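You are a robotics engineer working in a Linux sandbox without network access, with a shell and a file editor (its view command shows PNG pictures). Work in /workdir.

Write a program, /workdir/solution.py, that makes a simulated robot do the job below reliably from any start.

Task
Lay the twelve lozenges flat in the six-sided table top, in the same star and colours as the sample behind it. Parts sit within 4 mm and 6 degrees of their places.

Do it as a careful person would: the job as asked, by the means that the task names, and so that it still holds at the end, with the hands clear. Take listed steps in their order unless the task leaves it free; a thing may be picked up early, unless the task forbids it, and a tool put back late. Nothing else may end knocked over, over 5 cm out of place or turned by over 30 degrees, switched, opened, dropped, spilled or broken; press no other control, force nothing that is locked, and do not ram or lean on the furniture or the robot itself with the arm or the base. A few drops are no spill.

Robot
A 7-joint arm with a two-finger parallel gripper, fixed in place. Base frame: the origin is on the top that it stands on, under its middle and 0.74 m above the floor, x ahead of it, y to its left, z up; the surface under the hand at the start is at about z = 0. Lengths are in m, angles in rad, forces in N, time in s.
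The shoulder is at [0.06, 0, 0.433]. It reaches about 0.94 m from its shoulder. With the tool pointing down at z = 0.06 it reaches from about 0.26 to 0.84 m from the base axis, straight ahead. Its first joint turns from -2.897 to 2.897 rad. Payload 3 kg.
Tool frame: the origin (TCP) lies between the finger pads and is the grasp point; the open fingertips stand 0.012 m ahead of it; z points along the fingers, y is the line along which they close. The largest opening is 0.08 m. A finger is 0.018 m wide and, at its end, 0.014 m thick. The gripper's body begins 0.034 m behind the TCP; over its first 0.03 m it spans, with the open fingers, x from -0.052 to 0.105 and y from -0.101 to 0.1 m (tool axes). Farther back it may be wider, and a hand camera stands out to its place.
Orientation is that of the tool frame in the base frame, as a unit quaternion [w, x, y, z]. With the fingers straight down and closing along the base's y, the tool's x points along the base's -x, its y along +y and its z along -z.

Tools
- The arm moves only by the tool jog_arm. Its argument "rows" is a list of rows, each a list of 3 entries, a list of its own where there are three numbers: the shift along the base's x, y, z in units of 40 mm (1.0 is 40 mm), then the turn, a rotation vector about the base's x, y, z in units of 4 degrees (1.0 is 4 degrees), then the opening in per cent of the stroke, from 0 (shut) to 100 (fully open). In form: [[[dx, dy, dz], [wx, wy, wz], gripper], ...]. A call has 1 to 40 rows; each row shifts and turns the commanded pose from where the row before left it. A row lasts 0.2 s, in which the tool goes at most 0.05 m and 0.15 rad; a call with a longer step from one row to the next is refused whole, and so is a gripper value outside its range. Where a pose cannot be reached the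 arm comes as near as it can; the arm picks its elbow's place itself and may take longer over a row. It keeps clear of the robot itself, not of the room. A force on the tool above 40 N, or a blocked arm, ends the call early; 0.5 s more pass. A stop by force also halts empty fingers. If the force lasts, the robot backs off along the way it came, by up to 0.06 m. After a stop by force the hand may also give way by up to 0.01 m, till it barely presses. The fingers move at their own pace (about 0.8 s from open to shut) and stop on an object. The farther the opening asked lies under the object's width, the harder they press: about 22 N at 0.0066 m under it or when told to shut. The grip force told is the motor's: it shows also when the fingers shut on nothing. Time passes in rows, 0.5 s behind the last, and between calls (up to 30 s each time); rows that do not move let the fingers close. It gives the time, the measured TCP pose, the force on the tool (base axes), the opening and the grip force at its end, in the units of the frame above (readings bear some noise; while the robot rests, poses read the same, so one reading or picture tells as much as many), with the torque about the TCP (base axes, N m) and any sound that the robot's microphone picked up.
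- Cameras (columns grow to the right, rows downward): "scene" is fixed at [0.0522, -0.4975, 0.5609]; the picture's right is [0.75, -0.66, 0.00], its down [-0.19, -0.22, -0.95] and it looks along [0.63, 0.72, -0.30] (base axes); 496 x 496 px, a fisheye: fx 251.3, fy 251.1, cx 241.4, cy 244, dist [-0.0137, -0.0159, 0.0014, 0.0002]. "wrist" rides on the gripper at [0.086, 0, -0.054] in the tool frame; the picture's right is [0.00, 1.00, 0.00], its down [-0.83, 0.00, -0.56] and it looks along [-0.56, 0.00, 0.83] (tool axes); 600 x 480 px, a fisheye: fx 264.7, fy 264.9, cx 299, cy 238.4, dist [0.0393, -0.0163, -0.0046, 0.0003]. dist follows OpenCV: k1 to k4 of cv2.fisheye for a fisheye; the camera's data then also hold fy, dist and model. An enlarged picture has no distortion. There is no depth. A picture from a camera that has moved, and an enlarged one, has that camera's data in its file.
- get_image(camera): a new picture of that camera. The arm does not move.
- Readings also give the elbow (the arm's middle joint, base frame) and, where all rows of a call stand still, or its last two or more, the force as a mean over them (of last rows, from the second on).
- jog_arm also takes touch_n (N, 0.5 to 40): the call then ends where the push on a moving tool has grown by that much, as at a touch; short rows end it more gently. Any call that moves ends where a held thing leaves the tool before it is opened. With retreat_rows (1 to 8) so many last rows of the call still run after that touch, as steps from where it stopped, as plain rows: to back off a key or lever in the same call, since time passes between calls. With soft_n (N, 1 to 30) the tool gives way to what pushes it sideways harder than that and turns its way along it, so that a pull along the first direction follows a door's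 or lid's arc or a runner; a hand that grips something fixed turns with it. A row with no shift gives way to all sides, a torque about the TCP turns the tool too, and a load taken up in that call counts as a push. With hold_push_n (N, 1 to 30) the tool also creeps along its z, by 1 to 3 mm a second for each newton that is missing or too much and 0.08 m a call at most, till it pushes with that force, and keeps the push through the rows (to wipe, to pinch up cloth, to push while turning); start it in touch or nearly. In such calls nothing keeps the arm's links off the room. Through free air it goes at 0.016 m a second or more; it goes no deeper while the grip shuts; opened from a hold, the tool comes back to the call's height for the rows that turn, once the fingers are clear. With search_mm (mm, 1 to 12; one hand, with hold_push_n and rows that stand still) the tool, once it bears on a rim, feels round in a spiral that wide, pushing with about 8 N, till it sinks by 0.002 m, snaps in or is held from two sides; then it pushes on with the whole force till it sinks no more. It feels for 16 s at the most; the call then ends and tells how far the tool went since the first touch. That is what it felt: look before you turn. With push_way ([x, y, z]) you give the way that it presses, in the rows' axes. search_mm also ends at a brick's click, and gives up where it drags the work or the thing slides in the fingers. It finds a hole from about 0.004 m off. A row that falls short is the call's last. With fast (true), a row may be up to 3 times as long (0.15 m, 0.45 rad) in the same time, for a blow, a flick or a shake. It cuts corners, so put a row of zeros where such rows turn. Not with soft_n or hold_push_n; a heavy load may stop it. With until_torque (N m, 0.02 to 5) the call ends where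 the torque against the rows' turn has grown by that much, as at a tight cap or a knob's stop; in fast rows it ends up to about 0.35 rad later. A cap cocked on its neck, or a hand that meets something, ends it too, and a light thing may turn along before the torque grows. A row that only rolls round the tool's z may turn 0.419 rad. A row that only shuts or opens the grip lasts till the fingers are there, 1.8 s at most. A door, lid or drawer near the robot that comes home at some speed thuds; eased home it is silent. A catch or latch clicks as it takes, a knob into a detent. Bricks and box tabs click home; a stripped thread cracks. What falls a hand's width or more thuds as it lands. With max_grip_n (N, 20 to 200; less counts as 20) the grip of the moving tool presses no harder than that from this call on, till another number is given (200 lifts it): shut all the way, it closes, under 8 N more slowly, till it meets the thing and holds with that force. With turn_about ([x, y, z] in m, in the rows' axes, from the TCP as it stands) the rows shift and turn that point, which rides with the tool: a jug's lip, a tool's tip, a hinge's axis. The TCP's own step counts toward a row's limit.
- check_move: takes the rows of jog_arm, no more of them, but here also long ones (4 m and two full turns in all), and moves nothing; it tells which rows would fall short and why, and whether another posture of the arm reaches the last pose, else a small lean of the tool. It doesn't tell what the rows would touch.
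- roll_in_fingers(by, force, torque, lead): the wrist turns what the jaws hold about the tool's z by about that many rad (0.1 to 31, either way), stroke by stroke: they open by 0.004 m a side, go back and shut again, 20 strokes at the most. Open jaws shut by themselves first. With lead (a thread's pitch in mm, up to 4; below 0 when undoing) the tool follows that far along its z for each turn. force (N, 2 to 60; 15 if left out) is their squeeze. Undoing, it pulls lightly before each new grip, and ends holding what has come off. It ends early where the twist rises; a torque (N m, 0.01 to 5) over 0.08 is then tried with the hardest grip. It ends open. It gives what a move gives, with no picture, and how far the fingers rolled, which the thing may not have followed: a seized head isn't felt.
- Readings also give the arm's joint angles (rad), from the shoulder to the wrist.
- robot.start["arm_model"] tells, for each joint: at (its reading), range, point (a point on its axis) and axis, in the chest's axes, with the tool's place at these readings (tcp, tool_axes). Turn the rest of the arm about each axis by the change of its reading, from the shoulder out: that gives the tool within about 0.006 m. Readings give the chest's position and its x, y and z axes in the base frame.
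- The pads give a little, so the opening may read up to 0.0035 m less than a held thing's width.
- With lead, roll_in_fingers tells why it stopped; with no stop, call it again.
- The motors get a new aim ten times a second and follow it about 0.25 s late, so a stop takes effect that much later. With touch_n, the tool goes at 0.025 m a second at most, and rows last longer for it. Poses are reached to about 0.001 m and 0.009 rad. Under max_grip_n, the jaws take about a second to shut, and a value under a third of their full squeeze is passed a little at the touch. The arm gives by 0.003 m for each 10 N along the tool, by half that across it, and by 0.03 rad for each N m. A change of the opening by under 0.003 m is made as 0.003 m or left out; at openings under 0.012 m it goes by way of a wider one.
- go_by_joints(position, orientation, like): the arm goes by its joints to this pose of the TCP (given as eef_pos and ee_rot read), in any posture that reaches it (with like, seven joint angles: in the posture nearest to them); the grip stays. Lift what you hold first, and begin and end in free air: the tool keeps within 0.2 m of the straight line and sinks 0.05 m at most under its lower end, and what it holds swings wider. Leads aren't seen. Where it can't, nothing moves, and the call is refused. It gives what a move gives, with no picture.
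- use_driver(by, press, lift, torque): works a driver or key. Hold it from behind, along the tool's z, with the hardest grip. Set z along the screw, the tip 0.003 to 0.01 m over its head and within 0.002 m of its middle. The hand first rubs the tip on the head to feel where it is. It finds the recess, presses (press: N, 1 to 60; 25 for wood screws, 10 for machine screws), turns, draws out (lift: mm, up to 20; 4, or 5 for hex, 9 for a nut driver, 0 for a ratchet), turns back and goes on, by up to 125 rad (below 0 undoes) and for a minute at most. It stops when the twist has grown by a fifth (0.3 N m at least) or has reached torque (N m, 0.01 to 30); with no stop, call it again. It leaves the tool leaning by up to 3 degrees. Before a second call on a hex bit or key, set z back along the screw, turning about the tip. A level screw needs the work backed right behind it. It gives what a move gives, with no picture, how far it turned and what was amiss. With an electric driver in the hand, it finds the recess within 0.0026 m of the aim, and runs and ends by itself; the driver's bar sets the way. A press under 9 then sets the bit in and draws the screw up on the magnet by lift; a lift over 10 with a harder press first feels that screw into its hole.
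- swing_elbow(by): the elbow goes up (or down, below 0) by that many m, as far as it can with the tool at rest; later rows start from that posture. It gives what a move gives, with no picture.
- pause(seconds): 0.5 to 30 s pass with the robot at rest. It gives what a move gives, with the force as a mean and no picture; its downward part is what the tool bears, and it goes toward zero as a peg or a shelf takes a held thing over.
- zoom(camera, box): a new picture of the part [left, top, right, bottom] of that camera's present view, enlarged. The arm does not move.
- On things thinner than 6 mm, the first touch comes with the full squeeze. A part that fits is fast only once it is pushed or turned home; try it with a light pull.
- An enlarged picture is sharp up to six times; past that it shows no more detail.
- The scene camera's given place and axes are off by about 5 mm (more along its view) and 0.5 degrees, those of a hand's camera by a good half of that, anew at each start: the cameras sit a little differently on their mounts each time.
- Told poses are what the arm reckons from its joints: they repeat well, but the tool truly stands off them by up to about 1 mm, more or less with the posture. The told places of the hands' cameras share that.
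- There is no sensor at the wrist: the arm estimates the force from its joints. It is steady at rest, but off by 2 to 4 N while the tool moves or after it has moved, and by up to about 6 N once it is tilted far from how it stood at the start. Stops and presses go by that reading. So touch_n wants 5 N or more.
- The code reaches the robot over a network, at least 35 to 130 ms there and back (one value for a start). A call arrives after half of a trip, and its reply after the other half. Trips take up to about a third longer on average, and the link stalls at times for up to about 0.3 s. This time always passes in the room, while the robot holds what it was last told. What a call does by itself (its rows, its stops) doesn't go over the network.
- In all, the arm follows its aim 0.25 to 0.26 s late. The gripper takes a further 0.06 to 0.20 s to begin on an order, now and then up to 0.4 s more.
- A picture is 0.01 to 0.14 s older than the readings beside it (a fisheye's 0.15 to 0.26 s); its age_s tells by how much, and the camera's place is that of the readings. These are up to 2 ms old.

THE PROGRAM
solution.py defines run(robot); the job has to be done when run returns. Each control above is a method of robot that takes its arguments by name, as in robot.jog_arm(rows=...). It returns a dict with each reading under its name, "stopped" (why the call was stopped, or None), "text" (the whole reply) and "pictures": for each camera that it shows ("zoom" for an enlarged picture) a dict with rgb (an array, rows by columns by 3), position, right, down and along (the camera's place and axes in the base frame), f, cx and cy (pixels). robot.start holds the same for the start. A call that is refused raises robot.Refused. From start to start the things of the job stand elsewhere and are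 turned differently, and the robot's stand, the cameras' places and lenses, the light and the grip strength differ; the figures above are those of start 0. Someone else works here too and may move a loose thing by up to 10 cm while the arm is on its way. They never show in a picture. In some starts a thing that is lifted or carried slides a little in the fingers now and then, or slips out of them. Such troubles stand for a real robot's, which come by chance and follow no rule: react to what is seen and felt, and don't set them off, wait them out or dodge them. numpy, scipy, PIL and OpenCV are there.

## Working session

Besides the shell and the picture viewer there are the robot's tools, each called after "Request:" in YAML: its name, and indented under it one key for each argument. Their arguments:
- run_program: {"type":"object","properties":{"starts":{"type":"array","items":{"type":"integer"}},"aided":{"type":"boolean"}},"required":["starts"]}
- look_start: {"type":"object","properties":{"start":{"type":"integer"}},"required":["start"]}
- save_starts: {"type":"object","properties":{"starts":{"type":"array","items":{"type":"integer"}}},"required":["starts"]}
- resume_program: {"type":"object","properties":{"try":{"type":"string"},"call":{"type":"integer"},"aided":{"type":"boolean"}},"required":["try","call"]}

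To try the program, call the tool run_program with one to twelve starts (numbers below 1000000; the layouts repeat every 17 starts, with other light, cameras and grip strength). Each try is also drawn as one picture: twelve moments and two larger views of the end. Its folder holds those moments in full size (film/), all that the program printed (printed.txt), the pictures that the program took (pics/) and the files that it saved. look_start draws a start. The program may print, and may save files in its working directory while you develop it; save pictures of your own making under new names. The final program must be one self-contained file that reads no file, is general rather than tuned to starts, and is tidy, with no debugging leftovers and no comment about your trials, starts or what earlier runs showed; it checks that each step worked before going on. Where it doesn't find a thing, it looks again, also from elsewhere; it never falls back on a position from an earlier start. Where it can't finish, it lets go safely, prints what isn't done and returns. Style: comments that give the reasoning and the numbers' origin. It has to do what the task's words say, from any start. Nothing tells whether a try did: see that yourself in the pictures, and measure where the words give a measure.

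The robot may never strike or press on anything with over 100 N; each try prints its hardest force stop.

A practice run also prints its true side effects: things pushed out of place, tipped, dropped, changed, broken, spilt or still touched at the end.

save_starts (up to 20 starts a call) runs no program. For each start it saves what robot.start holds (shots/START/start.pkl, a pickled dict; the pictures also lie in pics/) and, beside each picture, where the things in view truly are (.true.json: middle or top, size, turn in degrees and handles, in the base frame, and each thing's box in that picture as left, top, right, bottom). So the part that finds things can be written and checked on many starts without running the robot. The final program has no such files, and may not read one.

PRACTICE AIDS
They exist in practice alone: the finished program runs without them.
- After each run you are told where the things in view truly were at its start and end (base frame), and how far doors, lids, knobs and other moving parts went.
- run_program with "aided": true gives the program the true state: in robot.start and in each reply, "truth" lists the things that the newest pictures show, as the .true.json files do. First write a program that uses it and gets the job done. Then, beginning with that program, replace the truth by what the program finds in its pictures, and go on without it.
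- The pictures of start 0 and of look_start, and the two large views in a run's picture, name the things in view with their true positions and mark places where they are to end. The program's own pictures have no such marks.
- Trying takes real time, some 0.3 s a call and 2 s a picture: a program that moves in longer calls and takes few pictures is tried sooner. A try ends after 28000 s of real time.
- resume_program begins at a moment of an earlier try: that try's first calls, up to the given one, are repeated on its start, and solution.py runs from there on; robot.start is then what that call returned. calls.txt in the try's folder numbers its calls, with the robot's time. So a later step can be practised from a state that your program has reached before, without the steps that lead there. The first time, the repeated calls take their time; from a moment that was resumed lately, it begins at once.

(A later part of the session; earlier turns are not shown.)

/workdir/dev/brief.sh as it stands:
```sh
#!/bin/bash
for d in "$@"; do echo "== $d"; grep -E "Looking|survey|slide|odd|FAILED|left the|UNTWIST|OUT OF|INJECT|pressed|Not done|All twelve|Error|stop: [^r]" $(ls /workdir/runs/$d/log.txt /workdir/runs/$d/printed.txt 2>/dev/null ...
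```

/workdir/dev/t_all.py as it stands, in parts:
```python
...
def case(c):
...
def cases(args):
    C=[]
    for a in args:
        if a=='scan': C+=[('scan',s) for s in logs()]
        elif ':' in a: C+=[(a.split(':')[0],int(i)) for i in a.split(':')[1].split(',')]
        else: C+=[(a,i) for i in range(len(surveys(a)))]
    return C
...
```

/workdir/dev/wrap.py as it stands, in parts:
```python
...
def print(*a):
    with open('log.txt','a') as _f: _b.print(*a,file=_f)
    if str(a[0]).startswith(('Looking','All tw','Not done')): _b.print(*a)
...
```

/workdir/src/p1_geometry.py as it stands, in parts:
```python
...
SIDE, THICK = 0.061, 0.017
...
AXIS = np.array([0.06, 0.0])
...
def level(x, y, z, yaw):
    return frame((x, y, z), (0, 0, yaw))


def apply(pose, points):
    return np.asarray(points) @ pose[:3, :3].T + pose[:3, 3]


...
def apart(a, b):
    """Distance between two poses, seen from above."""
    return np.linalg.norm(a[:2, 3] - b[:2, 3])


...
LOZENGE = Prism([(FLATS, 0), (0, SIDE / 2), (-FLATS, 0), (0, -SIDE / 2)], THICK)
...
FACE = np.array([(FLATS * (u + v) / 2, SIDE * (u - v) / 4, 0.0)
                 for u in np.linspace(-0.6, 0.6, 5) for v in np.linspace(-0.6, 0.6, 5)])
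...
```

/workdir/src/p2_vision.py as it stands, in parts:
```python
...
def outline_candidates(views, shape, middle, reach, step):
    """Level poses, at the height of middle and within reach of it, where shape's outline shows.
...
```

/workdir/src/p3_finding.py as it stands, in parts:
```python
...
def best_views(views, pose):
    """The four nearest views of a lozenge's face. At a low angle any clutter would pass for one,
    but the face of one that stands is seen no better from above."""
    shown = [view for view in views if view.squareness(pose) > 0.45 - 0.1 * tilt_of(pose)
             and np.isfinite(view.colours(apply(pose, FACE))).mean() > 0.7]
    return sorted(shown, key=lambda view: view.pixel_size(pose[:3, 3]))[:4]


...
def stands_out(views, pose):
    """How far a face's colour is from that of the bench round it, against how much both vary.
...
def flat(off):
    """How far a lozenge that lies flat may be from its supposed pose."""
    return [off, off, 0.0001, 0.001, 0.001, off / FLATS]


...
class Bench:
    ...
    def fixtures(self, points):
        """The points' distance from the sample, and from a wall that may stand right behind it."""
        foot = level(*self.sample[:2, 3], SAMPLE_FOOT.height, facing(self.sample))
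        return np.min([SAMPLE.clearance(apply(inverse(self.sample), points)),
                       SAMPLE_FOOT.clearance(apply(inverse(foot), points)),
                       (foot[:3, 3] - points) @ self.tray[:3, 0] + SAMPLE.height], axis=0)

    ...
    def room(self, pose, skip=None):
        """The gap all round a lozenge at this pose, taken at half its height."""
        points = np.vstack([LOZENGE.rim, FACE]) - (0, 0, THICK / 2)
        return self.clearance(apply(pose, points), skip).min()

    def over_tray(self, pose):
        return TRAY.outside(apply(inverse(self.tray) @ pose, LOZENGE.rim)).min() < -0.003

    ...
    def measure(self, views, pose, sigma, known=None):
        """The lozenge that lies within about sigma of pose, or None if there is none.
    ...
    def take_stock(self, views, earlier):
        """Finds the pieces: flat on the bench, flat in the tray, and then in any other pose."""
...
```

```bash
cd /workdir/dev; export OMP_NUM_THREADS=1 OPENBLAS_NUM_THREADS=1
cat > t_ghost.py <<'EOF'
from t_all import *
def one(c):
    try: B,V,T=case(c)
    except Exception as e: return '%s %s ERR %r'%(*c,e)
    B.take_stock(V,[]);real=list(B.pieces)
    # every bench candidate that passes all but stands_out
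    out=[]
    mid=np.array([*B.tray[:2,3],THICK]);n=0
    for seed in outline_candidates(V,LOZENGE,mid,.66,.004):
        if B.over_tray(seed) or apart(seed,level(*AXIS,0,0))>.87 or B.room(seed)<-.007 or B.fixtures(seed[:3,3])<0: continue
        n+=1
        if n>60: break
        p=B.measure(V,seed,flat(.003))
        if p is None: continue
        pose=p.pose
        if (np.linalg.norm(B.woods - p.tone, axis=1).min() < 2.5 and p.uneven < 0.35 and B.room(pose) > -0.003 and B.fixtures(apply(pose, FACE)).min() > 0):
            out.append('   extra r %.2f %s sup %.2f uneven %.2f tone %.2f out %.2f'%(apart(pose,level(*AXIS,0,0)),(1000*pose[:2,3]).round(),p.support,p.uneven,np.linalg.norm(B.woods - p.tone, axis=1).min(),stands_out(best_views(V,pose),pose)))
    r=[(stands_out(best_views(V,p.pose),p.pose),p.support) for p in real if not B.over_tray(p.pose)]
    return '%s %s n=%d minout %.2f minsup %.2f'%(*c,len(real),min([a for a,b in r],default=9),min([b for a,b in r],default=9))+''.join('\n'+o for o in out)
if __name__=='__main__':
    with Pool(2) as P:
        for r in P.imap(one,cases(sys.argv[1:])): print(r,flush=True)
EOF
time timeout 570 python t_ghost.py scan 022_start50:0,1,2,3 022_start34:0 022_start36:0 022_start42:0 022_start44:0 022_start45:0 022_start46:0 022_start47:0 022_start48:0 022_start49:0
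```

```text
scan 10 n=12 minout 2.62 minsup 0.79
scan 11 n=12 minout 3.25 minsup 0.91
scan 17 n=12 minout 4.01 minsup 0.92
scan 18 n=12 minout 3.12 minsup 1.00
scan 19 n=12 minout 2.66 minsup 0.85
scan 20 n=12 minout 3.46 minsup 0.94
   extra r 0.86 [570. 694.] sup 0.75 uneven 0.16 tone 0.99 out 0.56
scan 21 n=12 minout 3.54 minsup 0.89
scan 22 n=12 minout 2.97 minsup 0.72
scan 23 n=12 minout 2.80 minsup 0.93
scan 7 n=12 minout 2.88 minsup 1.00
scan 8 n=12 minout 2.39 minsup 1.00
scan 9 n=12 minout 2.43 minsup 1.00
scan 12 n=12 minout 3.95 minsup 0.98
   extra r 0.86 [572. 694.] sup 0.75 uneven 0.17 tone 0.79 out 0.54
scan 13 n=12 minout 3.31 minsup 1.00
scan 14 n=12 minout 3.62 minsup 0.94
   extra r 0.76 [-330.  653.] sup 0.75 uneven 0.09 tone 1.06 out 0.70
scan 15 n=12 minout 2.62 minsup 0.88
   extra r 0.86 [574. 689.] sup 0.75 uneven 0.18 tone 1.35 out 0.40
scan 16 n=12 minout 3.73 minsup 1.00
022_start50 0 n=12 minout 3.88 minsup 0.99
022_start50 1 n=11 minout 4.12 minsup 0.99
   extra r 0.36 [414. -43.] sup 1.00 uneven 0.07 tone 0.63 out 1.14
022_start50 2 n=11 minout 3.83 minsup 0.91
   extra r 0.36 [414. -43.] sup 1.00 uneven 0.06 tone 0.35 out 1.09
022_start50 3 n=11 minout 3.52 minsup 1.00
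   extra r 0.36 [415. -43.] sup 1.00 uneven 0.08 tone 0.33 out 1.10
022_start34 0 n=12 minout 2.75 minsup 0.98
   extra r 0.86 [723. 550.] sup 0.68 uneven 0.33 tone 2.35 out 0.45
022_start36 0 n=12 minout 3.37 minsup 0.92
022_start42 0 n=12 minout 3.26 minsup 0.92
022_start44 0 n=12 minout 2.81 minsup 1.00
022_start45 0 n=12 minout 3.40 minsup 0.90
022_start46 0 n=12 minout 3.27 minsup 0.96
022_start47 0 n=12 minout 3.70 minsup 1.00
022_start48 0 n=12 minout 4.34 minsup 0.94
   extra r 0.84 [-180.  807.] sup 0.70 uneven 0.11 tone 1.07 out 0.68
   extra r 0.86 [-150.  836.] sup 0.75 uneven 0.12 tone 1.10 out 0.60
022_start49 0 n=12 minout 3.55 minsup 0.94
   extra r 0.87 [583. 696.] sup 0.74 uneven 0.30 tone 2.21 out 0.58
real	7m54.016s
user	12m22.374s
sys	0m2.591s
```

```bash
cd /workdir; dev/brief.sh 022_start42 023_start42 022_start46 022_start34 022_start40; grep -B1 -A6 "^slide" runs/022_start4[4-9]/log.txt runs/019*/log.txt | grep -E "slide|pressed|recheck" | cut -c1-150 | head -60
```

```text
== 022_start42
survey 0 pics 0-10 call 28 t=39 pieces 12 [6, 3, 3] open 12 minsup 0.92
     [call 43] stop: row 14: the held thing left the tool; the command [0.3652, 0.0739, 0.0694] [1.2, -1.5, 0.1] 0.0 [0.2, 0.5, -0.02, 
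Looking again: the move was cut short.
survey 0 pics 13-23 call 74 t=107 pieces 12 [6, 3, 3] open 12 minsup 0.93
   odd piece wood 0 [397.3, 122.6, 25.1] yaw 128.6 tilt 0.0 sup 0.93 
slide by 46.1 tilt 0 call 74
      pressed: wanted [40.2, 24.5] went [6.4, 3.7, -0.1] force [1.1, -1.1, -0.3]
Looking again: a lozenge is not where it was expected.
survey 0 pics 26-36 call 118 t=172 pieces 12 [6, 3, 3] open 12 minsup 0.93
   odd piece wood 0 [398.9, 123.7, 25.1] yaw 128.5 tilt 0.0 sup 0.93 
slide by 44.9 tilt 0 call 118
      pressed: wanted [39.5, 24.3] went [26.3, 15.4, -0.1] force [1.8, -2.1, 0.5]
Looking again: a lozenge is not where it was expected.
survey 1 pics 39-49 call 162 t=241 pieces 12 [6, 3, 3] open 12 minsup 0.93
   odd piece wood 0 [409.4, 129.6, 25.1] yaw 126.3 tilt 0.0 sup 0.96 
slide by 32.9 tilt 0 call 162
      pressed: wanted [29.2, 18.1] went [28.1, 18.2, 0.0] force [-0.1, -3.3, 7.1]
Looking again: a lozenge is not where it was expected.
survey 2 pics 52-63 call 208 t=313 pieces 12 [6, 3, 3] open 12 minsup 0.90
   odd piece wood 0 [424.4, 139.9, 25.2] yaw 122.5 tilt 0.0 sup 0.94 
slide by 15.0 tilt 0 call 208
      pressed: wanted [14.3, 7.2] went [4.7, 1.6, -0.2] force [1.7, -1.0, 3.4]
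slide by 6.0 tilt 0 call 220
      pressed: wanted [13.5, 7.6] went [5.5, 2.8, 0.0] force [1.9, -1.7, 0.4]
Looking again: a lozenge is not where it was expected.
survey 3 pics 68-79 call 264 t=392 pieces 12 [6, 3, 3] open 12 minsup 0.94
   odd piece wood 0 [426.1, 141.5, 25.2] yaw 122.2 tilt 0.0 sup 0.99 
slide by 12.4 tilt 0 call 264
      pressed: wanted [11.6, 7.1] went [3.1, 1.8, 0.0] force [2.0, -2.0, 1.6]
slide by 9.7 tilt 0 call 277
      pressed: wanted [9.5, 6.3] went [10.7, 7.2, 0.0] force [1.5, -1.0, 8.3]
slide by 2.9 tilt 0 call 445
      pressed: wanted [-0.0, 5.3] went [0.4, 5.6, 0.0] force [1.3, -3.0, 7.1]
slide by 2.0 tilt 0 call 500
      pressed: wanted [-2.0, 1.8] went [-0.9, 1.5, 0.0] force [3.7, -3.6, 8.5]
slide by 2.8 tilt 0 call 511
      pressed: wanted [3.9, 1.3] went [3.7, 1.3, 0.0] force [-0.1, -2.9, 9.1]
survey 0 pics 145-155 call 596 t=765 pieces 12 [6, 3, 3] open 0 minsup 0.89
All twelve lozenges lie in their places.
== 023_start42
== 022_start46
survey 0 pics 0-10 call 28 t=40 pieces 12 [6, 3, 3] open 12 minsup 0.96
slide by 2.4 tilt 0 call 227
      pressed: wanted [2.7, -3.1] went [3.1, -2.2, -0.2] force [-1.5, 4.0, 10.4]
slide by 1.8 tilt 0 call 240
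      pressed: wanted [2.0, -2.4] went [1.7, -1.7, -0.3] force [-1.8, 2.3, 7.0]
slide by 1.6 tilt 0 call 298
      pressed: wanted [-2.2, -2.5] went [-2.0, -2.0, -0.2] force [1.1, 2.3, 6.8]
survey 0 pics 80-90 call 373 t=437 pieces 12 [6, 3, 3] open 0 minsup 0.87
All twelve lozenges lie in their places.
== 022_start34
survey 0 pics 0-10 call 28 t=42 pieces 12 [6, 3, 3] open 12 minsup 0.98
Looking again: the fingers did not get down beside the lozenge.
survey 0 pics 67-77 call 309 t=380 pieces 12 [6, 3, 3] open 1 minsup 0.93
survey 0 pics 87-97 call 385 t=486 pieces 12 [6, 3, 3] open 0 minsup 0.92
All twelve lozenges lie in their places.
== 022_start40
Looking again: the table top and its sample were not both found.
survey 1 pics 6-16 call 45 t=62 pieces 12 [6, 3, 3] open 12 minsup 0.87
     [call 100] stop: row 3: the held thing left the tool;  [0.3502, -0.2005, 0.0699] [1.8, 1.4, -0.2] 0.0182 [-0.6, 0.51, 0.0, 2.74, 0
    held #27 FAILED w 0.0182 sup [[1.0, 1.0]]
Looking again: the fingers do not hold a lozenge.
survey 0 pics 28-38 call 130 t=175 pieces 12 [6, 3, 3] open 10 minsup 0.92
     [call 367] stop: row 3: the held thing left the tool;  [0.468, -0.2386, 0.0699] [1.3, -0.7, 0.6] 0.042 [-0.59, 0.61, 0.03, 2.39, -
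    held #88 FAILED w 0.042 sup [[1.0, 1.0]]
Looking again: the fingers do not hold a lozenge.
survey 0 pics 89-99 call 397 t=484 pieces 12 [6, 3, 3] open 1 minsup 0.93
survey 0 pics 105-115 call 450 t=562 pieces 12 [6, 3, 3] open 0 minsup 0.93
All twelve lozenges lie in their places.
runs/022_start44/log.txt-    recheck #60 [0.5, -0.6, 0.1] yaw -1.6 sup [[1.0, 1.0]]  anchor [1.6, 0.3, 0.3, -4.1, 2.2, 1.0] j [0.52, 0.14, 2.77]
runs/022_start44/log.txt:slide by 1.1 tilt 0 call 249
runs/022_start44/log.txt-    recheck #61 [-0.7, 0.4, 0.0] yaw 1.0 sup [[1.0, 1.0]]  anchor [0.8, 0.5, 0.5, -4.1, -2.1, 0.7] j [0.51, 0.04, 2.79]
runs/022_start44/log.txt-      pressed: wanted [-1.3, -2.3] went [-0.9, -2.0, 0.2] force [0.3, 2.8, 8.6]
runs/022_start44/log.txt-    recheck #62 [0.1, -1.1, 0.1] yaw -0.2 sup [[0.6, 0.9]]  anchor [0.7, 0.6, 0.3, -4.3, 0.3, -0.8] j [0.52, 0.06, 2.8]
runs/022_start44/log.txt:slide by 1.8 tilt 0 call 262
runs/022_start44/log.txt-    recheck #63 [-0.0, -0.0, 0.0] yaw -0.5 sup [[1.0, 1.0]]  anchor [1.0, 0.5, 0.0, -1.8, -2.0, -2.2] j [0.56, -0.0, 2.54]
runs/022_start44/log.txt-      pressed: wanted [2.0, 2.6] went [2.4, 1.9, 0.0] force [-2.6, -1.7, 8.7]
runs/022_start44/log.txt-    recheck #64 [0.1, -0.5, 0.0] yaw -0.2 sup [[1.0, 1.0]]  anchor [0.8, 0.8, -0.1, -1.8, -1.1, -2.9] j [0.57, 0.01, 2.53]
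runs/022_start44/log.txt-    recheck #65 [0.1, 0.2, -0.0] yaw 0.6 sup [[1.0, 1.0]]   j [0.65, 0.38, 2.51]
runs/022_start46/log.txt-    recheck #55 [0.6, -0.4, 0.0] yaw -0.4 sup [[0.8, 0.95]]  anchor [0.6, -0.1, 1.1, 2.5, 1.9, 1.1] j [0.57, 0.43, 2.86]
runs/022_start46/log.txt:slide by 2.4 tilt 0 call 227
runs/022_start46/log.txt-    recheck #56 [-0.2, 0.1, 0.0] yaw -0.3 sup [[1.0, 1.0]]  anchor [0.5, -0.8, 1.1, -0.3, 0.3, 0.8] j [0.53, 0.04, 2.66]
runs/022_start46/log.txt-      pressed: wanted [2.7, -3.1] went [3.1, -2.2, -0.2] force [-1.5, 4.0, 10.4]
runs/022_start46/log.txt-    recheck #57 [-1.1, 1.4, 0.0] yaw -1.2 sup [[1.0, 1.0]]  anchor [0.4, -0.3, 1.1, 0.5, 1.1, 0.2] j [0.54, 0.05, 2.65]
runs/022_start46/log.txt:slide by 1.8 tilt 0 call 240
runs/022_start46/log.txt-    recheck #58 [0.0, 0.0, 0.0] yaw -0.1 sup [[1.0, 1.0]]  anchor [0.6, -0.1, 1.0, -0.1, 0.2, 0.1] j [0.53, 0.05, 2.66]
runs/022_start46/log.txt-      pressed: wanted [2.0, -2.4] went [1.7, -1.7, -0.3] force [-1.8, 2.3, 7.0]
runs/022_start46/log.txt-    recheck #59 [-0.9, 1.2, 0.0] yaw -1.0 sup [[1.0, 1.0]]  anchor [0.5, -0.2, 1.1, 1.3, 0.1, 0.6] j [0.54, 0.05, 2.66]
runs/022_start46/log.txt-    recheck #60 [0.7, 0.9, -0.1] yaw 0.4 sup [[1.0, 1.0]]   j [0.7, -0.21, 2.17]
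runs/022_start46/log.txt-    recheck #69 [0.8, -1.4, 0.0] yaw -0.9 sup [[1.0, 1.0]]  anchor [0.5, 0.2, 1.0, 0.0, -1.9, -0.2] j [0.53, 0.25, 2.8]
runs/022_start46/log.txt:slide by 1.6 tilt 0 call 298
runs/022_start46/log.txt-    recheck #70 [0.1, 2.6, 0.0] yaw 0.5 sup [[0.8, 0.95]]  anchor [0.6, 0.2, 0.8, 0.4, -1.8, -1.3] j [0.52, 0.13, 2.76]
runs/022_start46/log.txt-      pressed: wanted [-2.2, -2.5] went [-2.0, -2.0, -0.2] force [1.1, 2.3, 6.8]
runs/022_start46/log.txt-    recheck #71 [0.6, 1.2, 0.0] yaw -0.4 sup [[0.8, 0.95]]  anchor [0.4, 0.1, 1.1, 1.1, -2.6, -1.4] j [0.52, 0.13, 2.77]
runs/022_start46/log.txt-    recheck #72 [-0.1, 0.8, 0.0] yaw 0.3 sup [[1.0, 1.0]]   j [0.64, -0.13, 2.39]
runs/022_start47/log.txt-    recheck #60 [-0.0, -0.4, 0.0] yaw -1.6 sup [[0.6, 0.9]]  anchor [1.1, 0.1, -0.3, 0.9, 0.2, 0.9] j [0.52, 0.23, 2.8]
runs/022_start47/log.txt:slide by 1.3 tilt 0 call 250
runs/022_start47/log.txt-    recheck #61 [0.5, -0.5, 0.1] yaw 0.3 sup [[1.0, 1.0]]  anchor [1.6, -0.1, 0.3, 1.2, 1.1, 0.3] j [0.52, 0.18, 2.78]
runs/022_start47/log.txt-      pressed: wanted [-2.0, 3.4] went [-0.7, 1.4, -0.2] force [3.5, -7.3, 7.5]
runs/022_start47/log.txt-    recheck #62 [1.0, -1.0, 0.0] yaw 0.1 sup [[0.6, 0.9]]  anchor [1.7, -0.1, 0.2, 0.9, 0.3, -0.0] j [0.53, 0.2, 2.78]
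runs/022_start47/log.txt:slide by 1.1 tilt 0 call 262
runs/022_start47/log.txt-    recheck #63 [0.2, -0.5, 0.0] yaw -0.6 sup [[1.0, 1.0]]  anchor [1.6, -0.5, 0.1, 1.6, -2.2, -1.5] j [0.53, 0.01, 2.64]
runs/022_start47/log.txt-      pressed: wanted [1.4, 2.1] went [0.9, 0.5, 0.0] force [-1.2, -5.2, 6.5]
runs/022_start47/log.txt-    recheck #64 [0.0, -0.7, 0.0] yaw -0.3 sup [[1.0, 1.0]]  anchor [0.8, -0.6, 0.1, 1.2, -1.8, -0.8] j [0.54, 0.01, 2.64]
runs/022_start47/log.txt-    recheck #65 [0.6, 0.3, -0.0] yaw 0.8 sup [[1.0, 1.0]]   j [0.66, 0.06, 2.24]
runs/022_start48/log.txt-    recheck #15 [0.1, -0.9, 0.0] yaw 0.3 sup [[1.0, 1.0]]  anchor [0.2, 0.3, -0.0, 0.3, -0.3, 0.4] j [0.56, -0.37, 2.92]
runs/022_start48/log.txt:slide by 45.1 tilt 0 call 68
runs/022_start48/log.txt-    recheck #16 [-0.0, -0.1, 0.0] yaw 0.0 sup [[1.0, 1.0]]  anchor [0.4, 0.3, -0.1, 0.8, -0.2, 1.0] j [0.51, -0.16, 2.82]
runs/022_start48/log.txt-      pressed: wanted [-45.5, -11.0] went [-44.0, -9.8, 0.2] force [4.9, 1.6, 8.5]
runs/022_start48/log.txt-    recheck #17 [-0.2, 0.9, 0.0] yaw -0.2 sup [[1.0, 1.0]]  anchor [-0.2, 0.3, -0.3, -0.5, 0.7, -0.1] j [0.56, -0.35, 2.92]grep: runs/019*/log.txt: No such file or directory
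```

```bash
cd /workdir; cut -c1-400 runs/023_start42/printed.txt | head -40; sed -n '/def run/,$p' runs/023_start42/solution.py | tail -40; sed -n 78,92p runs/022_start42/calls.txt | cut -c1-220
```

```text
clock: 124.9
eef_pos: [0.397, 0.1233, 0.0369]
ee_rot: [-0.001, -0.329, 0.944, 0.001]
contact_force: [1.5, -2.0, 1.9]
torque: [0.39, 0.08, 0.01]
width: 0.0
finger_force: 16.8
joint angles: [0.222, 0.675, -0.105, 2.484, -1.419, -0.07, 0.887]
elbow: [0.3171, 0.049, 0.6278]
joints allow a turn about the tool's z of: [5.236, -4.538]
chest position: [0.0, 0.0, 0.4331]
chest axes: [[1.0, 0.0, 0.0], [0.0, 1.0, 0.0], [0.0, 0.0, 1.0]]
stopped in row 7: the force on the tool changed by as much as was asked; the commanded pose now lies on the row's line, as far along as the tool got
clock: 127.7
eef_pos: [0.4101, 0.1303, 0.0368]
ee_rot: [-0.001, -0.328, 0.945, 0.0]
contact_force: [0.3, -1.2, 0.7]
torque: [0.21, -0.07, -0.19]
width: 0.0
finger_force: 0.2
joint angles: [0.145, 0.674, -0.016, 2.473, -1.312, -0.01, 0.777]
elbow: [0.3191, 0.036, 0.6281]
joints allow a turn about the tool's z of: [3.491, -4.538]
chest position: [0.0, 0.0, 0.4331]
chest axes: [[1.0, 0.0, 0.0], [0.0, 1.0, 0.0], [0.0, 0.0, 1.0]]
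stops so far: 1, the hardest at 40 N
stopped in row 11: the force on the tool passed its limit at 40 N (the readings are from after the stop); the commanded pose is now the measured one
[0.4127, 0.1328, 0.037] [-1.9, -3.4, 8.7] [0.19, -0.12, -0.08] None
[([0.405, 0.127, 0.016], 128.0, 0)]
[0.4153, 0.1337, 0.0369] [-2.8, -4.4, 10.1] [0.28, -0.06, -0.09] None
[([0.405, 0.127, 0.016], 128.0, 0)]
[0.4187, 0.1362, 0.0369] [-1.8, -3.8, 10.9] [0.17, -0.12, 0.0] None
[([0.406, 0.128, 0.016], 128.0, 0)]
[0.4218, 0.1375, 0.0369] [-1.1, -3.1, 8.1] [0.23, -0.13, -0.03] None
[([0.406, 0.128, 0.016], 128.0, 0)]
[0.4246, 0.1395, 0.0371] [-1.9, -2.8, 7.8] [0.19, -0.22, -0.01] None
[([0.406, 0.128, 0.016], 128.0, 0)]
[0.4278, 0.1414, 0.0367] [-0.3, -4.0, 6.5] [0.27, -0.18, -0.05] None
[([0.406, 0.128, 0.016], 128.0, 0)]
[0.4302, 0.1428, 0.0367] [-1.9, -4.0, 8.9] [0.31, 0.04, -0.05] None
def run(robot):
    print(robot.start['text'][:600])
    d=np.array([40.2,24.5,0])/16/40
    z=[[0,0,0],[0,0,0],0]
    r=robot.jog_arm(rows=[z]*4+[[d.tolist(),[0,0,0],0]]*16+[z]*2,hold_push_n=8,push_way=[0,0,-1]);print(r['text'][:900])
    for k in range(10):
        r=robot.jog_arm(rows=[[(d*.6).tolist(),[0,0,0],0]]*2,hold_push_n=8,push_way=[0,0,-1])
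        print(r['eef_pos'],r['contact_force'],r['torque'],r['stopped'] and r['stopped'][:100])
        t=robot.get_image(camera='wrist')['truth'];print([(x['centre'],x['yaw'],x['tilt']) for x in t if 'loz' in x['name'] and x['centre'][2]>.012])
78 118.3 s check_move
79 120.0 s jog_arm
80 120.1 s get_image
81 122.1 s jog_arm
82 123.0 s jog_arm
83 124.9 s jog_arm
84 127.2 s jog_arm
85 128.1 s jog_arm
86 129.8 s jog_arm
87 129.9 s get_image
88 131.1 s jog_arm
89 131.2 s check_move
90 132.7 s jog_arm
91 133.9 s swing_elbow
92 135.7 s jog_arm
```

```bash
cd /workdir; grep -h "stop:" runs/022*/log.txt | grep -v "changed by as much\|left the tool" | cut -c1-230; grep -c . runs/022_start46/log.txt; grep -h "stop:" runs/022*/log.txt | wc -l;  grep -h "stop:" runs/022*/log.txt | cut -c1-200 | head -30; cat dev/kin.py | head -60
```

```text
     [call 278] stop: row 7: the arm was blocked; the commanded pose is [0.1852, -0.1562, 0.0269] [-1.6, 0.4, 0.0] 0.0622 [-0.19, 0.78, -0.44, 2.93, -0.34, -0.29, -0.4]
     [call 84] stop: row 9: the force on the tool passed its limit at  [0.4034, 0.1267, 0.037] [1.1, -1.1, -0.3] 0.0 [0.19, 0.67, -0.07, 2.48, -1.36, -0.04, 0.86]
     [call 128] stop: row 16: the force on the tool passed its limit at [0.4245, 0.1388, 0.037] [1.8, -2.1, 0.5] 0.0 [0.32, 0.66, -0.07, 2.55, -0.56, -0.08, 1.82]
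     [call 217] stop: row 8: the force on the tool passed its limit at  [0.4375, 0.1476, 0.0369] [1.7, -1.0, 3.4] 0.0 [0.34, 0.66, -0.02, 2.54, -0.26, -0.06, 0.03]
     [call 229] stop: row 8: the force on the tool passed its limit at  [0.4301, 0.1431, 0.0369] [1.9, -1.7, 0.4] 0.0 [0.35, 0.66, -0.03, 2.56, -0.26, -0.08, 0.04]
     [call 274] stop: row 8: the force on the tool passed its limit at  [0.4292, 0.1425, 0.037] [2.0, -2.0, 1.6] 0.0 [0.36, 0.65, -0.02, 2.57, -0.18, -0.08, 1.53]
     [call 115] stop: row 1: the force on the tool passed its limit at  [0.3532, 0.1437, 0.0323] [0.0, 1.0, 1.6] 0.059 [0.3, 0.69, 0.28, 2.7, 0.66, -0.29, 0.39]
128
50
     [call 278] stop: row 7: the arm was blocked; the commanded pose is [0.1852, -0.1562, 0.0269] [-1.6, 0.4, 0.0] 0.0622 [-0.19, 0.78, -0.44, 2.93, -0.34, -0.29, -0.4]
     [call 352] stop: row 2: the force on the tool changed by as much a [0.4763, -0.0598, 0.0373] [-0.4, 1.4, -1.6] 0.0524 [-0.21, 0.67, -0.01, 2.48, -0.37, -0.01, 0.42]
     [call 131] stop: row 10: the held thing left the tool; the command [0.4241, -0.0696, 0.0697] [0.1, -1.3, -0.7] 0.0 [-0.21, 0.52, -0.04, 2.69, -0.28, -0.07, 0.64]
     [call 182] stop: row 2: the force on the tool changed by as much a [0.3554, 0.34, 0.0324] [-0.8, -1.0, -0.4] 0.0522 [0.73, 0.71, 0.04, 2.38, -0.44, 0.06, 0.68]
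     [call 193] stop: row 6: the force on the tool changed by as much a [0.3562, 0.3404, 0.0377] [-0.9, -0.2, 1.0] 0.0 [0.56, 0.71, 0.14, 2.35, -0.83, 0.13, -0.07]
     [call 236] stop: row 2: the force on the tool changed by as much a [0.4363, 0.2955, 0.0327] [0.4, -1.8, 0.3] 0.0522 [0.43, 0.75, 0.13, 2.28, -0.65, 0.15, -0.4]
     [call 270] stop: row 3: the held thing left the tool; the commande [0.3155, 0.5091, 0.0697] [-0.3, -0.3, 0.8] 0.0 [1.12, 0.74, -0.01, 2.05, 0.02, 0.35, 1.0]
     [call 408] stop: row 22: the held thing left the tool; the command [0.1349, 0.4596, 0.1003] [1.4, -2.5, -0.4] 0.0 [1.35, 0.62, 0.07, 2.1, -0.14, 0.9, -0.04]
     [call 456] stop: row 4: the force on the tool changed by as much a [0.3809, 0.2955, 0.038] [-0.3, 0.0, 0.9] 0.0522 [0.71, 0.68, -0.01, 2.45, -0.24, 0.0, 0.42]
     [call 63] stop: row 9: the force on the tool changed by as much a [0.2784, 0.0022, 0.0361] [-0.1, 0.9, 0.3] 0.0518 [-0.39, 0.7, 0.41, 2.92, 0.58, -0.34, -0.07]
     [call 100] stop: row 3: the held thing left the tool; the commande [0.3502, -0.2005, 0.0699] [1.8, 1.4, -0.2] 0.0182 [-0.6, 0.51, 0.0, 2.74, 0.01, -0.11, 0.34]
     [call 367] stop: row 3: the held thing left the tool; the commande [0.468, -0.2386, 0.0699] [1.3, -0.7, 0.6] 0.042 [-0.59, 0.61, 0.03, 2.39, -0.15, 0.15, 0.11]
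     [call 43] stop: row 14: the held thing left the tool; the command [0.3652, 0.0739, 0.0694] [1.2, -1.5, 0.1] 0.0 [0.2, 0.5, -0.02, 2.84, -0.15, -0.18, 0.87]
     [call 83] stop: row 7: the force on the tool changed by as much a [0.397, 0.123, 0.0371] [1.5, -2.0, 1.9] 0.0 [0.22, 0.68, -0.1, 2.48, -1.42, -0.07, 0.89]
     [call 84] stop: row 9: the force on the tool passed its limit at  [0.4034, 0.1267, 0.037] [1.1, -1.1, -0.3] 0.0 [0.19, 0.67, -0.07, 2.48, -1.36, -0.04, 0.86]
     [call 127] stop: row 7: the force on the tool changed by as much a [0.3982, 0.1234, 0.0371] [1.9, -0.6, 0.2] 0.0 [0.39, 0.66, -0.16, 2.63, -0.62, -0.17, 1.78]
     [call 128] stop: row 16: the force on the tool passed its limit at [0.4245, 0.1388, 0.037] [1.8, -2.1, 0.5] 0.0 [0.32, 0.66, -0.07, 2.55, -0.56, -0.08, 1.82]
     [call 171] stop: row 5: the force on the tool changed by as much a [0.4174, 0.1344, 0.0369] [1.5, -1.7, 0.7] 0.0 [0.1, 0.68, 0.04, 2.46, -1.31, 0.03, 0.8]
     [call 216] stop: row 6: the force on the tool changed by as much a [0.4328, 0.146, 0.0371] [1.1, -1.4, 1.2] 0.0 [0.34, 0.66, -0.03, 2.55, -0.27, -0.07, 0.03]
     [call 217] stop: row 8: the force on the tool passed its limit at  [0.4375, 0.1476, 0.0369] [1.7, -1.0, 3.4] 0.0 [0.34, 0.66, -0.02, 2.54, -0.26, -0.06, 0.03]
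     [call 228] stop: row 6: the force on the tool changed by as much a [0.4246, 0.1403, 0.0369] [1.5, -2.2, 1.4] 0.0 [0.35, 0.65, -0.04, 2.58, -0.27, -0.09, 0.03]
     [call 229] stop: row 8: the force on the tool passed its limit at  [0.4301, 0.1431, 0.0369] [1.9, -1.7, 0.4] 0.0 [0.35, 0.66, -0.03, 2.56, -0.26, -0.08, 0.04]
     [call 273] stop: row 6: the force on the tool changed by as much a [0.4261, 0.1407, 0.037] [2.2, -1.6, 0.7] 0.0 [0.36, 0.65, -0.03, 2.58, -0.19, -0.1, 1.53]
     [call 274] stop: row 8: the force on the tool passed its limit at  [0.4292, 0.1425, 0.037] [2.0, -2.0, 1.6] 0.0 [0.36, 0.65, -0.02, 2.57, -0.18, -0.08, 1.53]
     [call 284] stop: row 7: the force on the tool changed by as much a [0.4281, 0.1418, 0.0369] [1.2, -1.4, 0.0] 0.0 [0.36, 0.65, -0.02, 2.57, -0.17, -0.09, 1.52]
     [call 453] stop: row 6: the force on the tool changed by as much a [0.3547, 0.1902, 0.0369] [2.5, -2.1, -0.4] 0.0 [0.56, 0.64, 0.01, 2.69, 0.0, -0.2, 0.6]
     [call 507] stop: row 6: the force on the tool changed by as much a [0.3558, 0.1932, 0.0369] [2.2, -1.6, 1.0] 0.0 [0.56, 0.64, 0.04, 2.68, 0.12, -0.18, 0.5]
     [call 518] stop: row 6: the force on the tool changed by as much a [0.4332, 0.1468, 0.0371] [1.5, -2.8, 1.6] 0.0 [0.43, 0.66, 0.05, 2.52, 0.55, -0.05, 0.99]
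     [call 257] stop: row 6: the force on the tool changed by as much a [0.3277, 0.1974, 0.0371] [-0.3, 1.7, 1.4] 0.0 [0.61, 0.64, 0.05, 2.74, 0.13, -0.24, -0.0]
     [call 270] stop: row 7: the force on the tool changed by as much a [0.4346, 0.1951, 0.0373] [-0.8, 0.0, 0.1] 0.0 [0.49, 0.67, 0.0, 2.5, 0.07, -0.02, -0.1]
from lib import *
from scipy.spatial.transform import Rotation as Rot
from scipy.optimize import least_squares
st=start(0);M=st['arm_model']
at=np.array(M['at']);rg=np.array(M['range']);pt=np.array(M['point'])+[0,0,0.433];ax=np.array(M['axis']);ax/=np.linalg.norm(ax,axis=1)[:,None]
def fk(q):
    R=np.eye(3);t=np.zeros(3);P=[];A=[]
    for i in range(7):
        P.append(R@pt[i]+t);A.append(R@ax[i])
        Ri=Rot.from_rotvec(ax[i]*(q[i]-at[i])).as_matrix()
        t=t+R@(pt[i]-Ri@pt[i]);R=R@Ri
    return R@(np.array(M['tcp'])+[0,0,0.433])+t,R@np.array(M['tool_axes']).T,np.array(P),np.array(A)
def down(yaw): return Rot.from_euler('z',yaw).as_matrix()@np.diag([-1.,1,-1])
def ik(p,R,q0):
    def f(q):
        a,b,_,_=fk(q);return np.r_[(a-p)*10,Rot.from_matrix(b@R.T).as_rotvec()*2,0.003*q[2]]
    r=least_squares(f,np.clip(q0,rg[:,0]+.03,rg[:,1]-.03),bounds=(rg[:,0]+.02,rg[:,1]-.02),max_nfev=40)
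    return r.x,np.linalg.norm(r.fun[:6])
if __name__=='__main__':
    print(np.round(fk(np.zeros(7))[2],4),fk(np.zeros(7))[:2])
    for z in (0.022,0.04,0.07,0.1,0.13,0.16,0.2,0.25,0.3):
        ok=[r for r in np.arange(0.14,0.36,0.01) if ik(np.array([0.06+r,0,z]),down(0),[0,.7,0,2.8,0,-.3,0])[1]<2e-3]
        ok2=[r for r in np.arange(0.7,0.84,0.01) if ik(np.array([0.06+r,0,z]),down(0),[0,1,0,.8,0,1.3,0])[1]<2e-3]
        print(z,round(min(ok),2),round(max(ok2),2))
    for t in (10,20,30,40):
      for z in (0.025,0.06,0.1):
        R=Rot.from_euler('y',t,degrees=True).as_matrix()@down(0)
        ok=[r for r in np.arange(0.04,0.3,0.01) if ik(np.array([0.06+r,0,z]),R,[0,.7,0,2.8,0,-.3,0])[1]<2e-3]
        R=Rot.from_euler('y',-t,degrees=True).as_matrix()@down(0)
        ok2=[r for r in np.arange(0.76,0.96,0.01) if ik(np.array([0.06+r,0,z]),R,[0,1,0,.8,0,1.3,0])[1]<2e-3]
        print(t,z,round(min(ok),2),round(max(ok2),2))
    for s in range(17):
        T={(t['name'],*t['centre']):t for t in json.load(open(f'../shots/{s}/pics/000_scene.true.json'))['things']}
        for t in T.values():
            x,y,_=t['centre'];r=np.hypot(x-.06,y);az=np.degrees(np.arctan2(y,x-.06))
            if 'loz' in t['name'] and (r<0.27 or r>0.72): print(s,t['name'],x,y,'r %.3f az %d'%(r,az),'tool x off radial',[int((t['yaw']+d-az+90)%180-90) for d in (30,-30)])
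```

```bash
cd /workdir; grep -H "lay cell" runs/01[3-9]*/printed.txt runs/02*/log.txt 2>/dev/null | grep -v "off 0.0" | cut -c1-90 | head -30; grep -H -m1 "^survey" runs/019*/printed.txt runs/022*/log.txt | sed -e 's/survey.*tray/tray/' -e 's/mount.*//' ; grep -H "force on the tool passed" runs/0[12]*/log.txt runs/0[12]*/printed.txt | cut -c1-60 | awk -F: '{print $1}' | uniq -c
```

```text
runs/013_start0/printed.txt:  lay cell 2 off 177.4 room 8.5 call 355
runs/013_start14/printed.txt:  lay cell 9 off 27.3 room 8.5 call 52
runs/013_start14/printed.txt:  lay cell 4 off 243.2 room 8.5 call 344
runs/013_start2/printed.txt:  lay cell 2 off 154.8 room 8.5 call 173
runs/013_start2/printed.txt:  lay cell 2 off 217.3 room 8.5 call 438
runs/014_start0/printed.txt:  lay cell 2 off 252.7 room 8.5 call 420
runs/014_start14/printed.txt:  lay cell 8 off 27.1 room 8.5 call 57
runs/014_start2/printed.txt:  lay cell 1 off 285.1 room 8.5 call 150
runs/014_start2/printed.txt:  lay cell 2 off 217.9 room 8.5 call 304
runs/014_start6/printed.txt:  lay cell 4 off 248.8 room 8.5 call 481
runs/014_start6/printed.txt:  lay cell 4 off 248.8 room 8.5 call 535
runs/017_start2/printed.txt:  lay cell 2 off 292.1 room 8.5 call 84
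runs/017_start2/printed.txt:  lay cell 2 off 292.2 room 8.5 call 147
runs/017_start2/printed.txt:  lay cell 1 off 227.9 room 8.5 call 232
runs/017_start2/printed.txt:  lay cell 1 off 227.9 room 8.5 call 295
runs/017_start2/printed.txt:  lay cell 1 off 228.0 room 8.5 call 360
runs/017_start2/printed.txt:  lay cell 1 off 228.2 room 8.5 call 494
runs/017_start2/printed.txt:  lay cell 2 off 146.1 room 8.5 call 584
runs/018_start10/printed.txt:  lay cell 4 off 315.8 room 8.5 call 319
runs/018_start10/printed.txt:  lay cell 1 off 174.7 room 8.5 call 417
runs/018_start10/printed.txt:  lay cell 1 off 275.0 room 8.5 call 539
runs/018_start10/printed.txt:  lay cell 1 off 275.0 room 8.5 call 603
runs/018_start10/printed.txt:  lay cell 1 off 275.1 room 8.5 call 666
runs/018_start10/printed.txt:  lay cell 1 off 275.1 room 8.5 call 714
runs/018_start11/printed.txt:  lay cell 4 off 277.3 room 8.5 call 309
runs/018_start11/printed.txt:  lay cell 4 off 254.0 room 8.5 call 468
runs/018_start16/printed.txt:  lay cell 4 off 331.5 room 8.5 call 300
runs/018_start16/printed.txt:  lay cell 4 off 331.5 room 8.5 call 420
runs/018_start16/printed.txt:  lay cell 4 off 331.5 room 8.5 call 487
runs/018_start8/printed.txt:  lay cell 4 off 333.1 room 8.5 call 388
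runs/019_start35/printed.txt:tray [355.2, 100.0] -0.07 
runs/019_start37/printed.txt:tray [354.8, 49.4] -0.17 
runs/019_start38/printed.txt:tray [355.1, 50.1] -0.03 
runs/019_start39/printed.txt:tray [355.3, -49.7] 0.01 
runs/019_start41/printed.txt:tray [354.9, -0.1] -0.16 
runs/019_start43/printed.txt:tray [354.5, -50.0] -0.08 
runs/022_start34/log.txt:tray [427.9, -74.2] -45.00 
runs/022_start36/log.txt:tray [355.7, 249.1] -0.02 
runs/022_start40/log.txt:tray [355.5, 50.1] -0.09 
runs/022_start42/log.txt:tray [355.2, 99.9] -0.27 
runs/022_start44/log.txt:tray [355.2, 149.9] 0.08 
runs/022_start45/log.txt:tray [355.9, 100.3] 0.01 
runs/022_start46/log.txt:tray [354.6, 50.0] -0.08 
runs/022_start47/log.txt:tray [355.2, 50.1] -0.11 
runs/022_start48/log.txt:tray [286.5, 215.7] 45.00 
runs/022_start49/log.txt:tray [355.1, 50.0] 0.04 
runs/022_start50/log.txt:tray [355.1, 149.6] -0.23 
      5 runs/022_start42/log.txt
      1 runs/022_start46/log.txt
      1 runs/013_start6/printed.txt
      1 runs/023_start42/printed.txt
```

```bash
cd /workdir; grep -B8 -A3 "force on the tool passed" runs/022_start46/log.txt | cut -c1-200; grep -B6 -A3 "blocked" runs/022_start34/log.txt | cut -c1-200
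```

```text
    recheck #25 [0.1, 0.4, 0.0] yaw -0.2 sup [[1.0, 1.0]]  anchor [0.1, 0.1, -0.1, 0.7, 1.3, 1.5] j [0.52, 0.28, 2.86]
take wood 0 r 0.405 az -53 roll 28 lean -0 tips [0.0, 0.0, -10.0] call 98 t=127 checks 22
    recheck #26 [-0.1, 0.1, -0.0] yaw 0.0 sup [[1.0, 1.0]]   j [0.55, -0.0, 2.6]
    held #27 w 52.0 change [-0.7, -0.0, 0.5] [0.0, -0.0, -0.0] sup [[1.0, 1.0]] tilt 0.3  
  lay cell 1 off 0.0 room 2.5 call 106
    held #28 w 52.0 change [-0.0, -0.1, 0.1] [0.0, -0.1, 0.0] sup [[1.0, 1.0]] tilt 0.4  anchor [1.0, 0.4, 1.3, 2.3, 1.7, 6.1]
    held #29 w 52.0 change [0.2, 0.0, -0.1] [-0.0, -0.0, 0.0] sup [[1.0, 1.0]] tilt 0.1  anchor [0.9, 0.6, 1.0, 0.8, 3.6, 0.4]
      release miss [0.0, -0.5, -0.3, -1.3, -0.9, -0.4] z 32.3
     [call 115] stop: row 1: the force on the tool passed its limit at  [0.3532, 0.1437, 0.0323] [0.0, 1.0, 1.6] 0.059 [0.3, 0.69, 0.28, 2.7, 0.66, -0.29, 0.39]
    recheck #30 [0.3, -0.9, 0.1] yaw 0.4 sup [[1.0, 1.0]]  anchor [0.7, 0.3, 0.9, 0.0, 1.6, 0.4] j [0.53, 0.24, 2.76]
take wood 0 r 0.553 az 27 roll 38 lean -0 tips [0.0, 0.0, -10.0] call 120 t=151 checks 27
    recheck #31 [0.4, 0.0, -0.0] yaw -0.4 sup [[1.0, 1.0]]   j [0.71, 0.03, 2.12]
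    held #63 w 52.4 change [-0.0, -0.2, -0.1] [-0.0, 0.1, -0.2] sup [[1.0, 1.0]] tilt 0.1  anchor [1.3, -0.2, -0.4, -1.2, 0.6, -0.1]
    held #64 w 52.4 change [0.5, 0.1, -0.4] [0.1, 0.3, -0.1] sup [[1.0, 1.0]] tilt 0.4  anchor [1.3, -0.2, -0.4, -1.7, 0.1, -0.2]
      release miss [-0.0, 0.1, -0.6, -0.7, 6.1, 0.4] z 38.7
    recheck #65 [-0.0, 0.2, 0.1] yaw 0.0 sup [[1.0, 1.0]]  anchor [1.1, -0.1, -0.3, -1.3, 0.9, 0.5] j [0.56, 0.01, 2.55]
take wood 1 r 0.198 az -52 roll 62 lean 8 tips [0.0, 0.0, -10.2] call 273 t=328 checks 60
    recheck #66 [0.3, -0.1, 0.0] yaw -0.2 sup [[1.0, 1.0]]   j [0.54, -0.52, 3.01]
     [call 278] stop: row 7: the arm was blocked; the commanded pose is [0.1852, -0.1562, 0.0269] [-1.6, 0.4, 0.0] 0.0622 [-0.19, 0.78, -0.44, 2.93, -0.34, -0.29, -0.4]
Looking again: the fingers did not get down beside the lozenge.
survey 0 pics 67-77 call 309 t=380 pieces 12 [6, 3, 3] kinds 000000212121 open 1 minsup 0.93 tray [426.7, -74.3] -45.07 mount [2.4, 0.8, 3.1, 0.6, -1.7, 1.2] real 116
   cells 0:0.8/0.1 1:0.8/-0.4 2:0.3/0.2 3:0.1/-0.1 4:0.5/-0.2 5:0.7/0.2 6:0.6/0.4 8:1.4/-0.3 9:1.7/-0.4 10:1.2/-0.1 11:0.9/0.4
```

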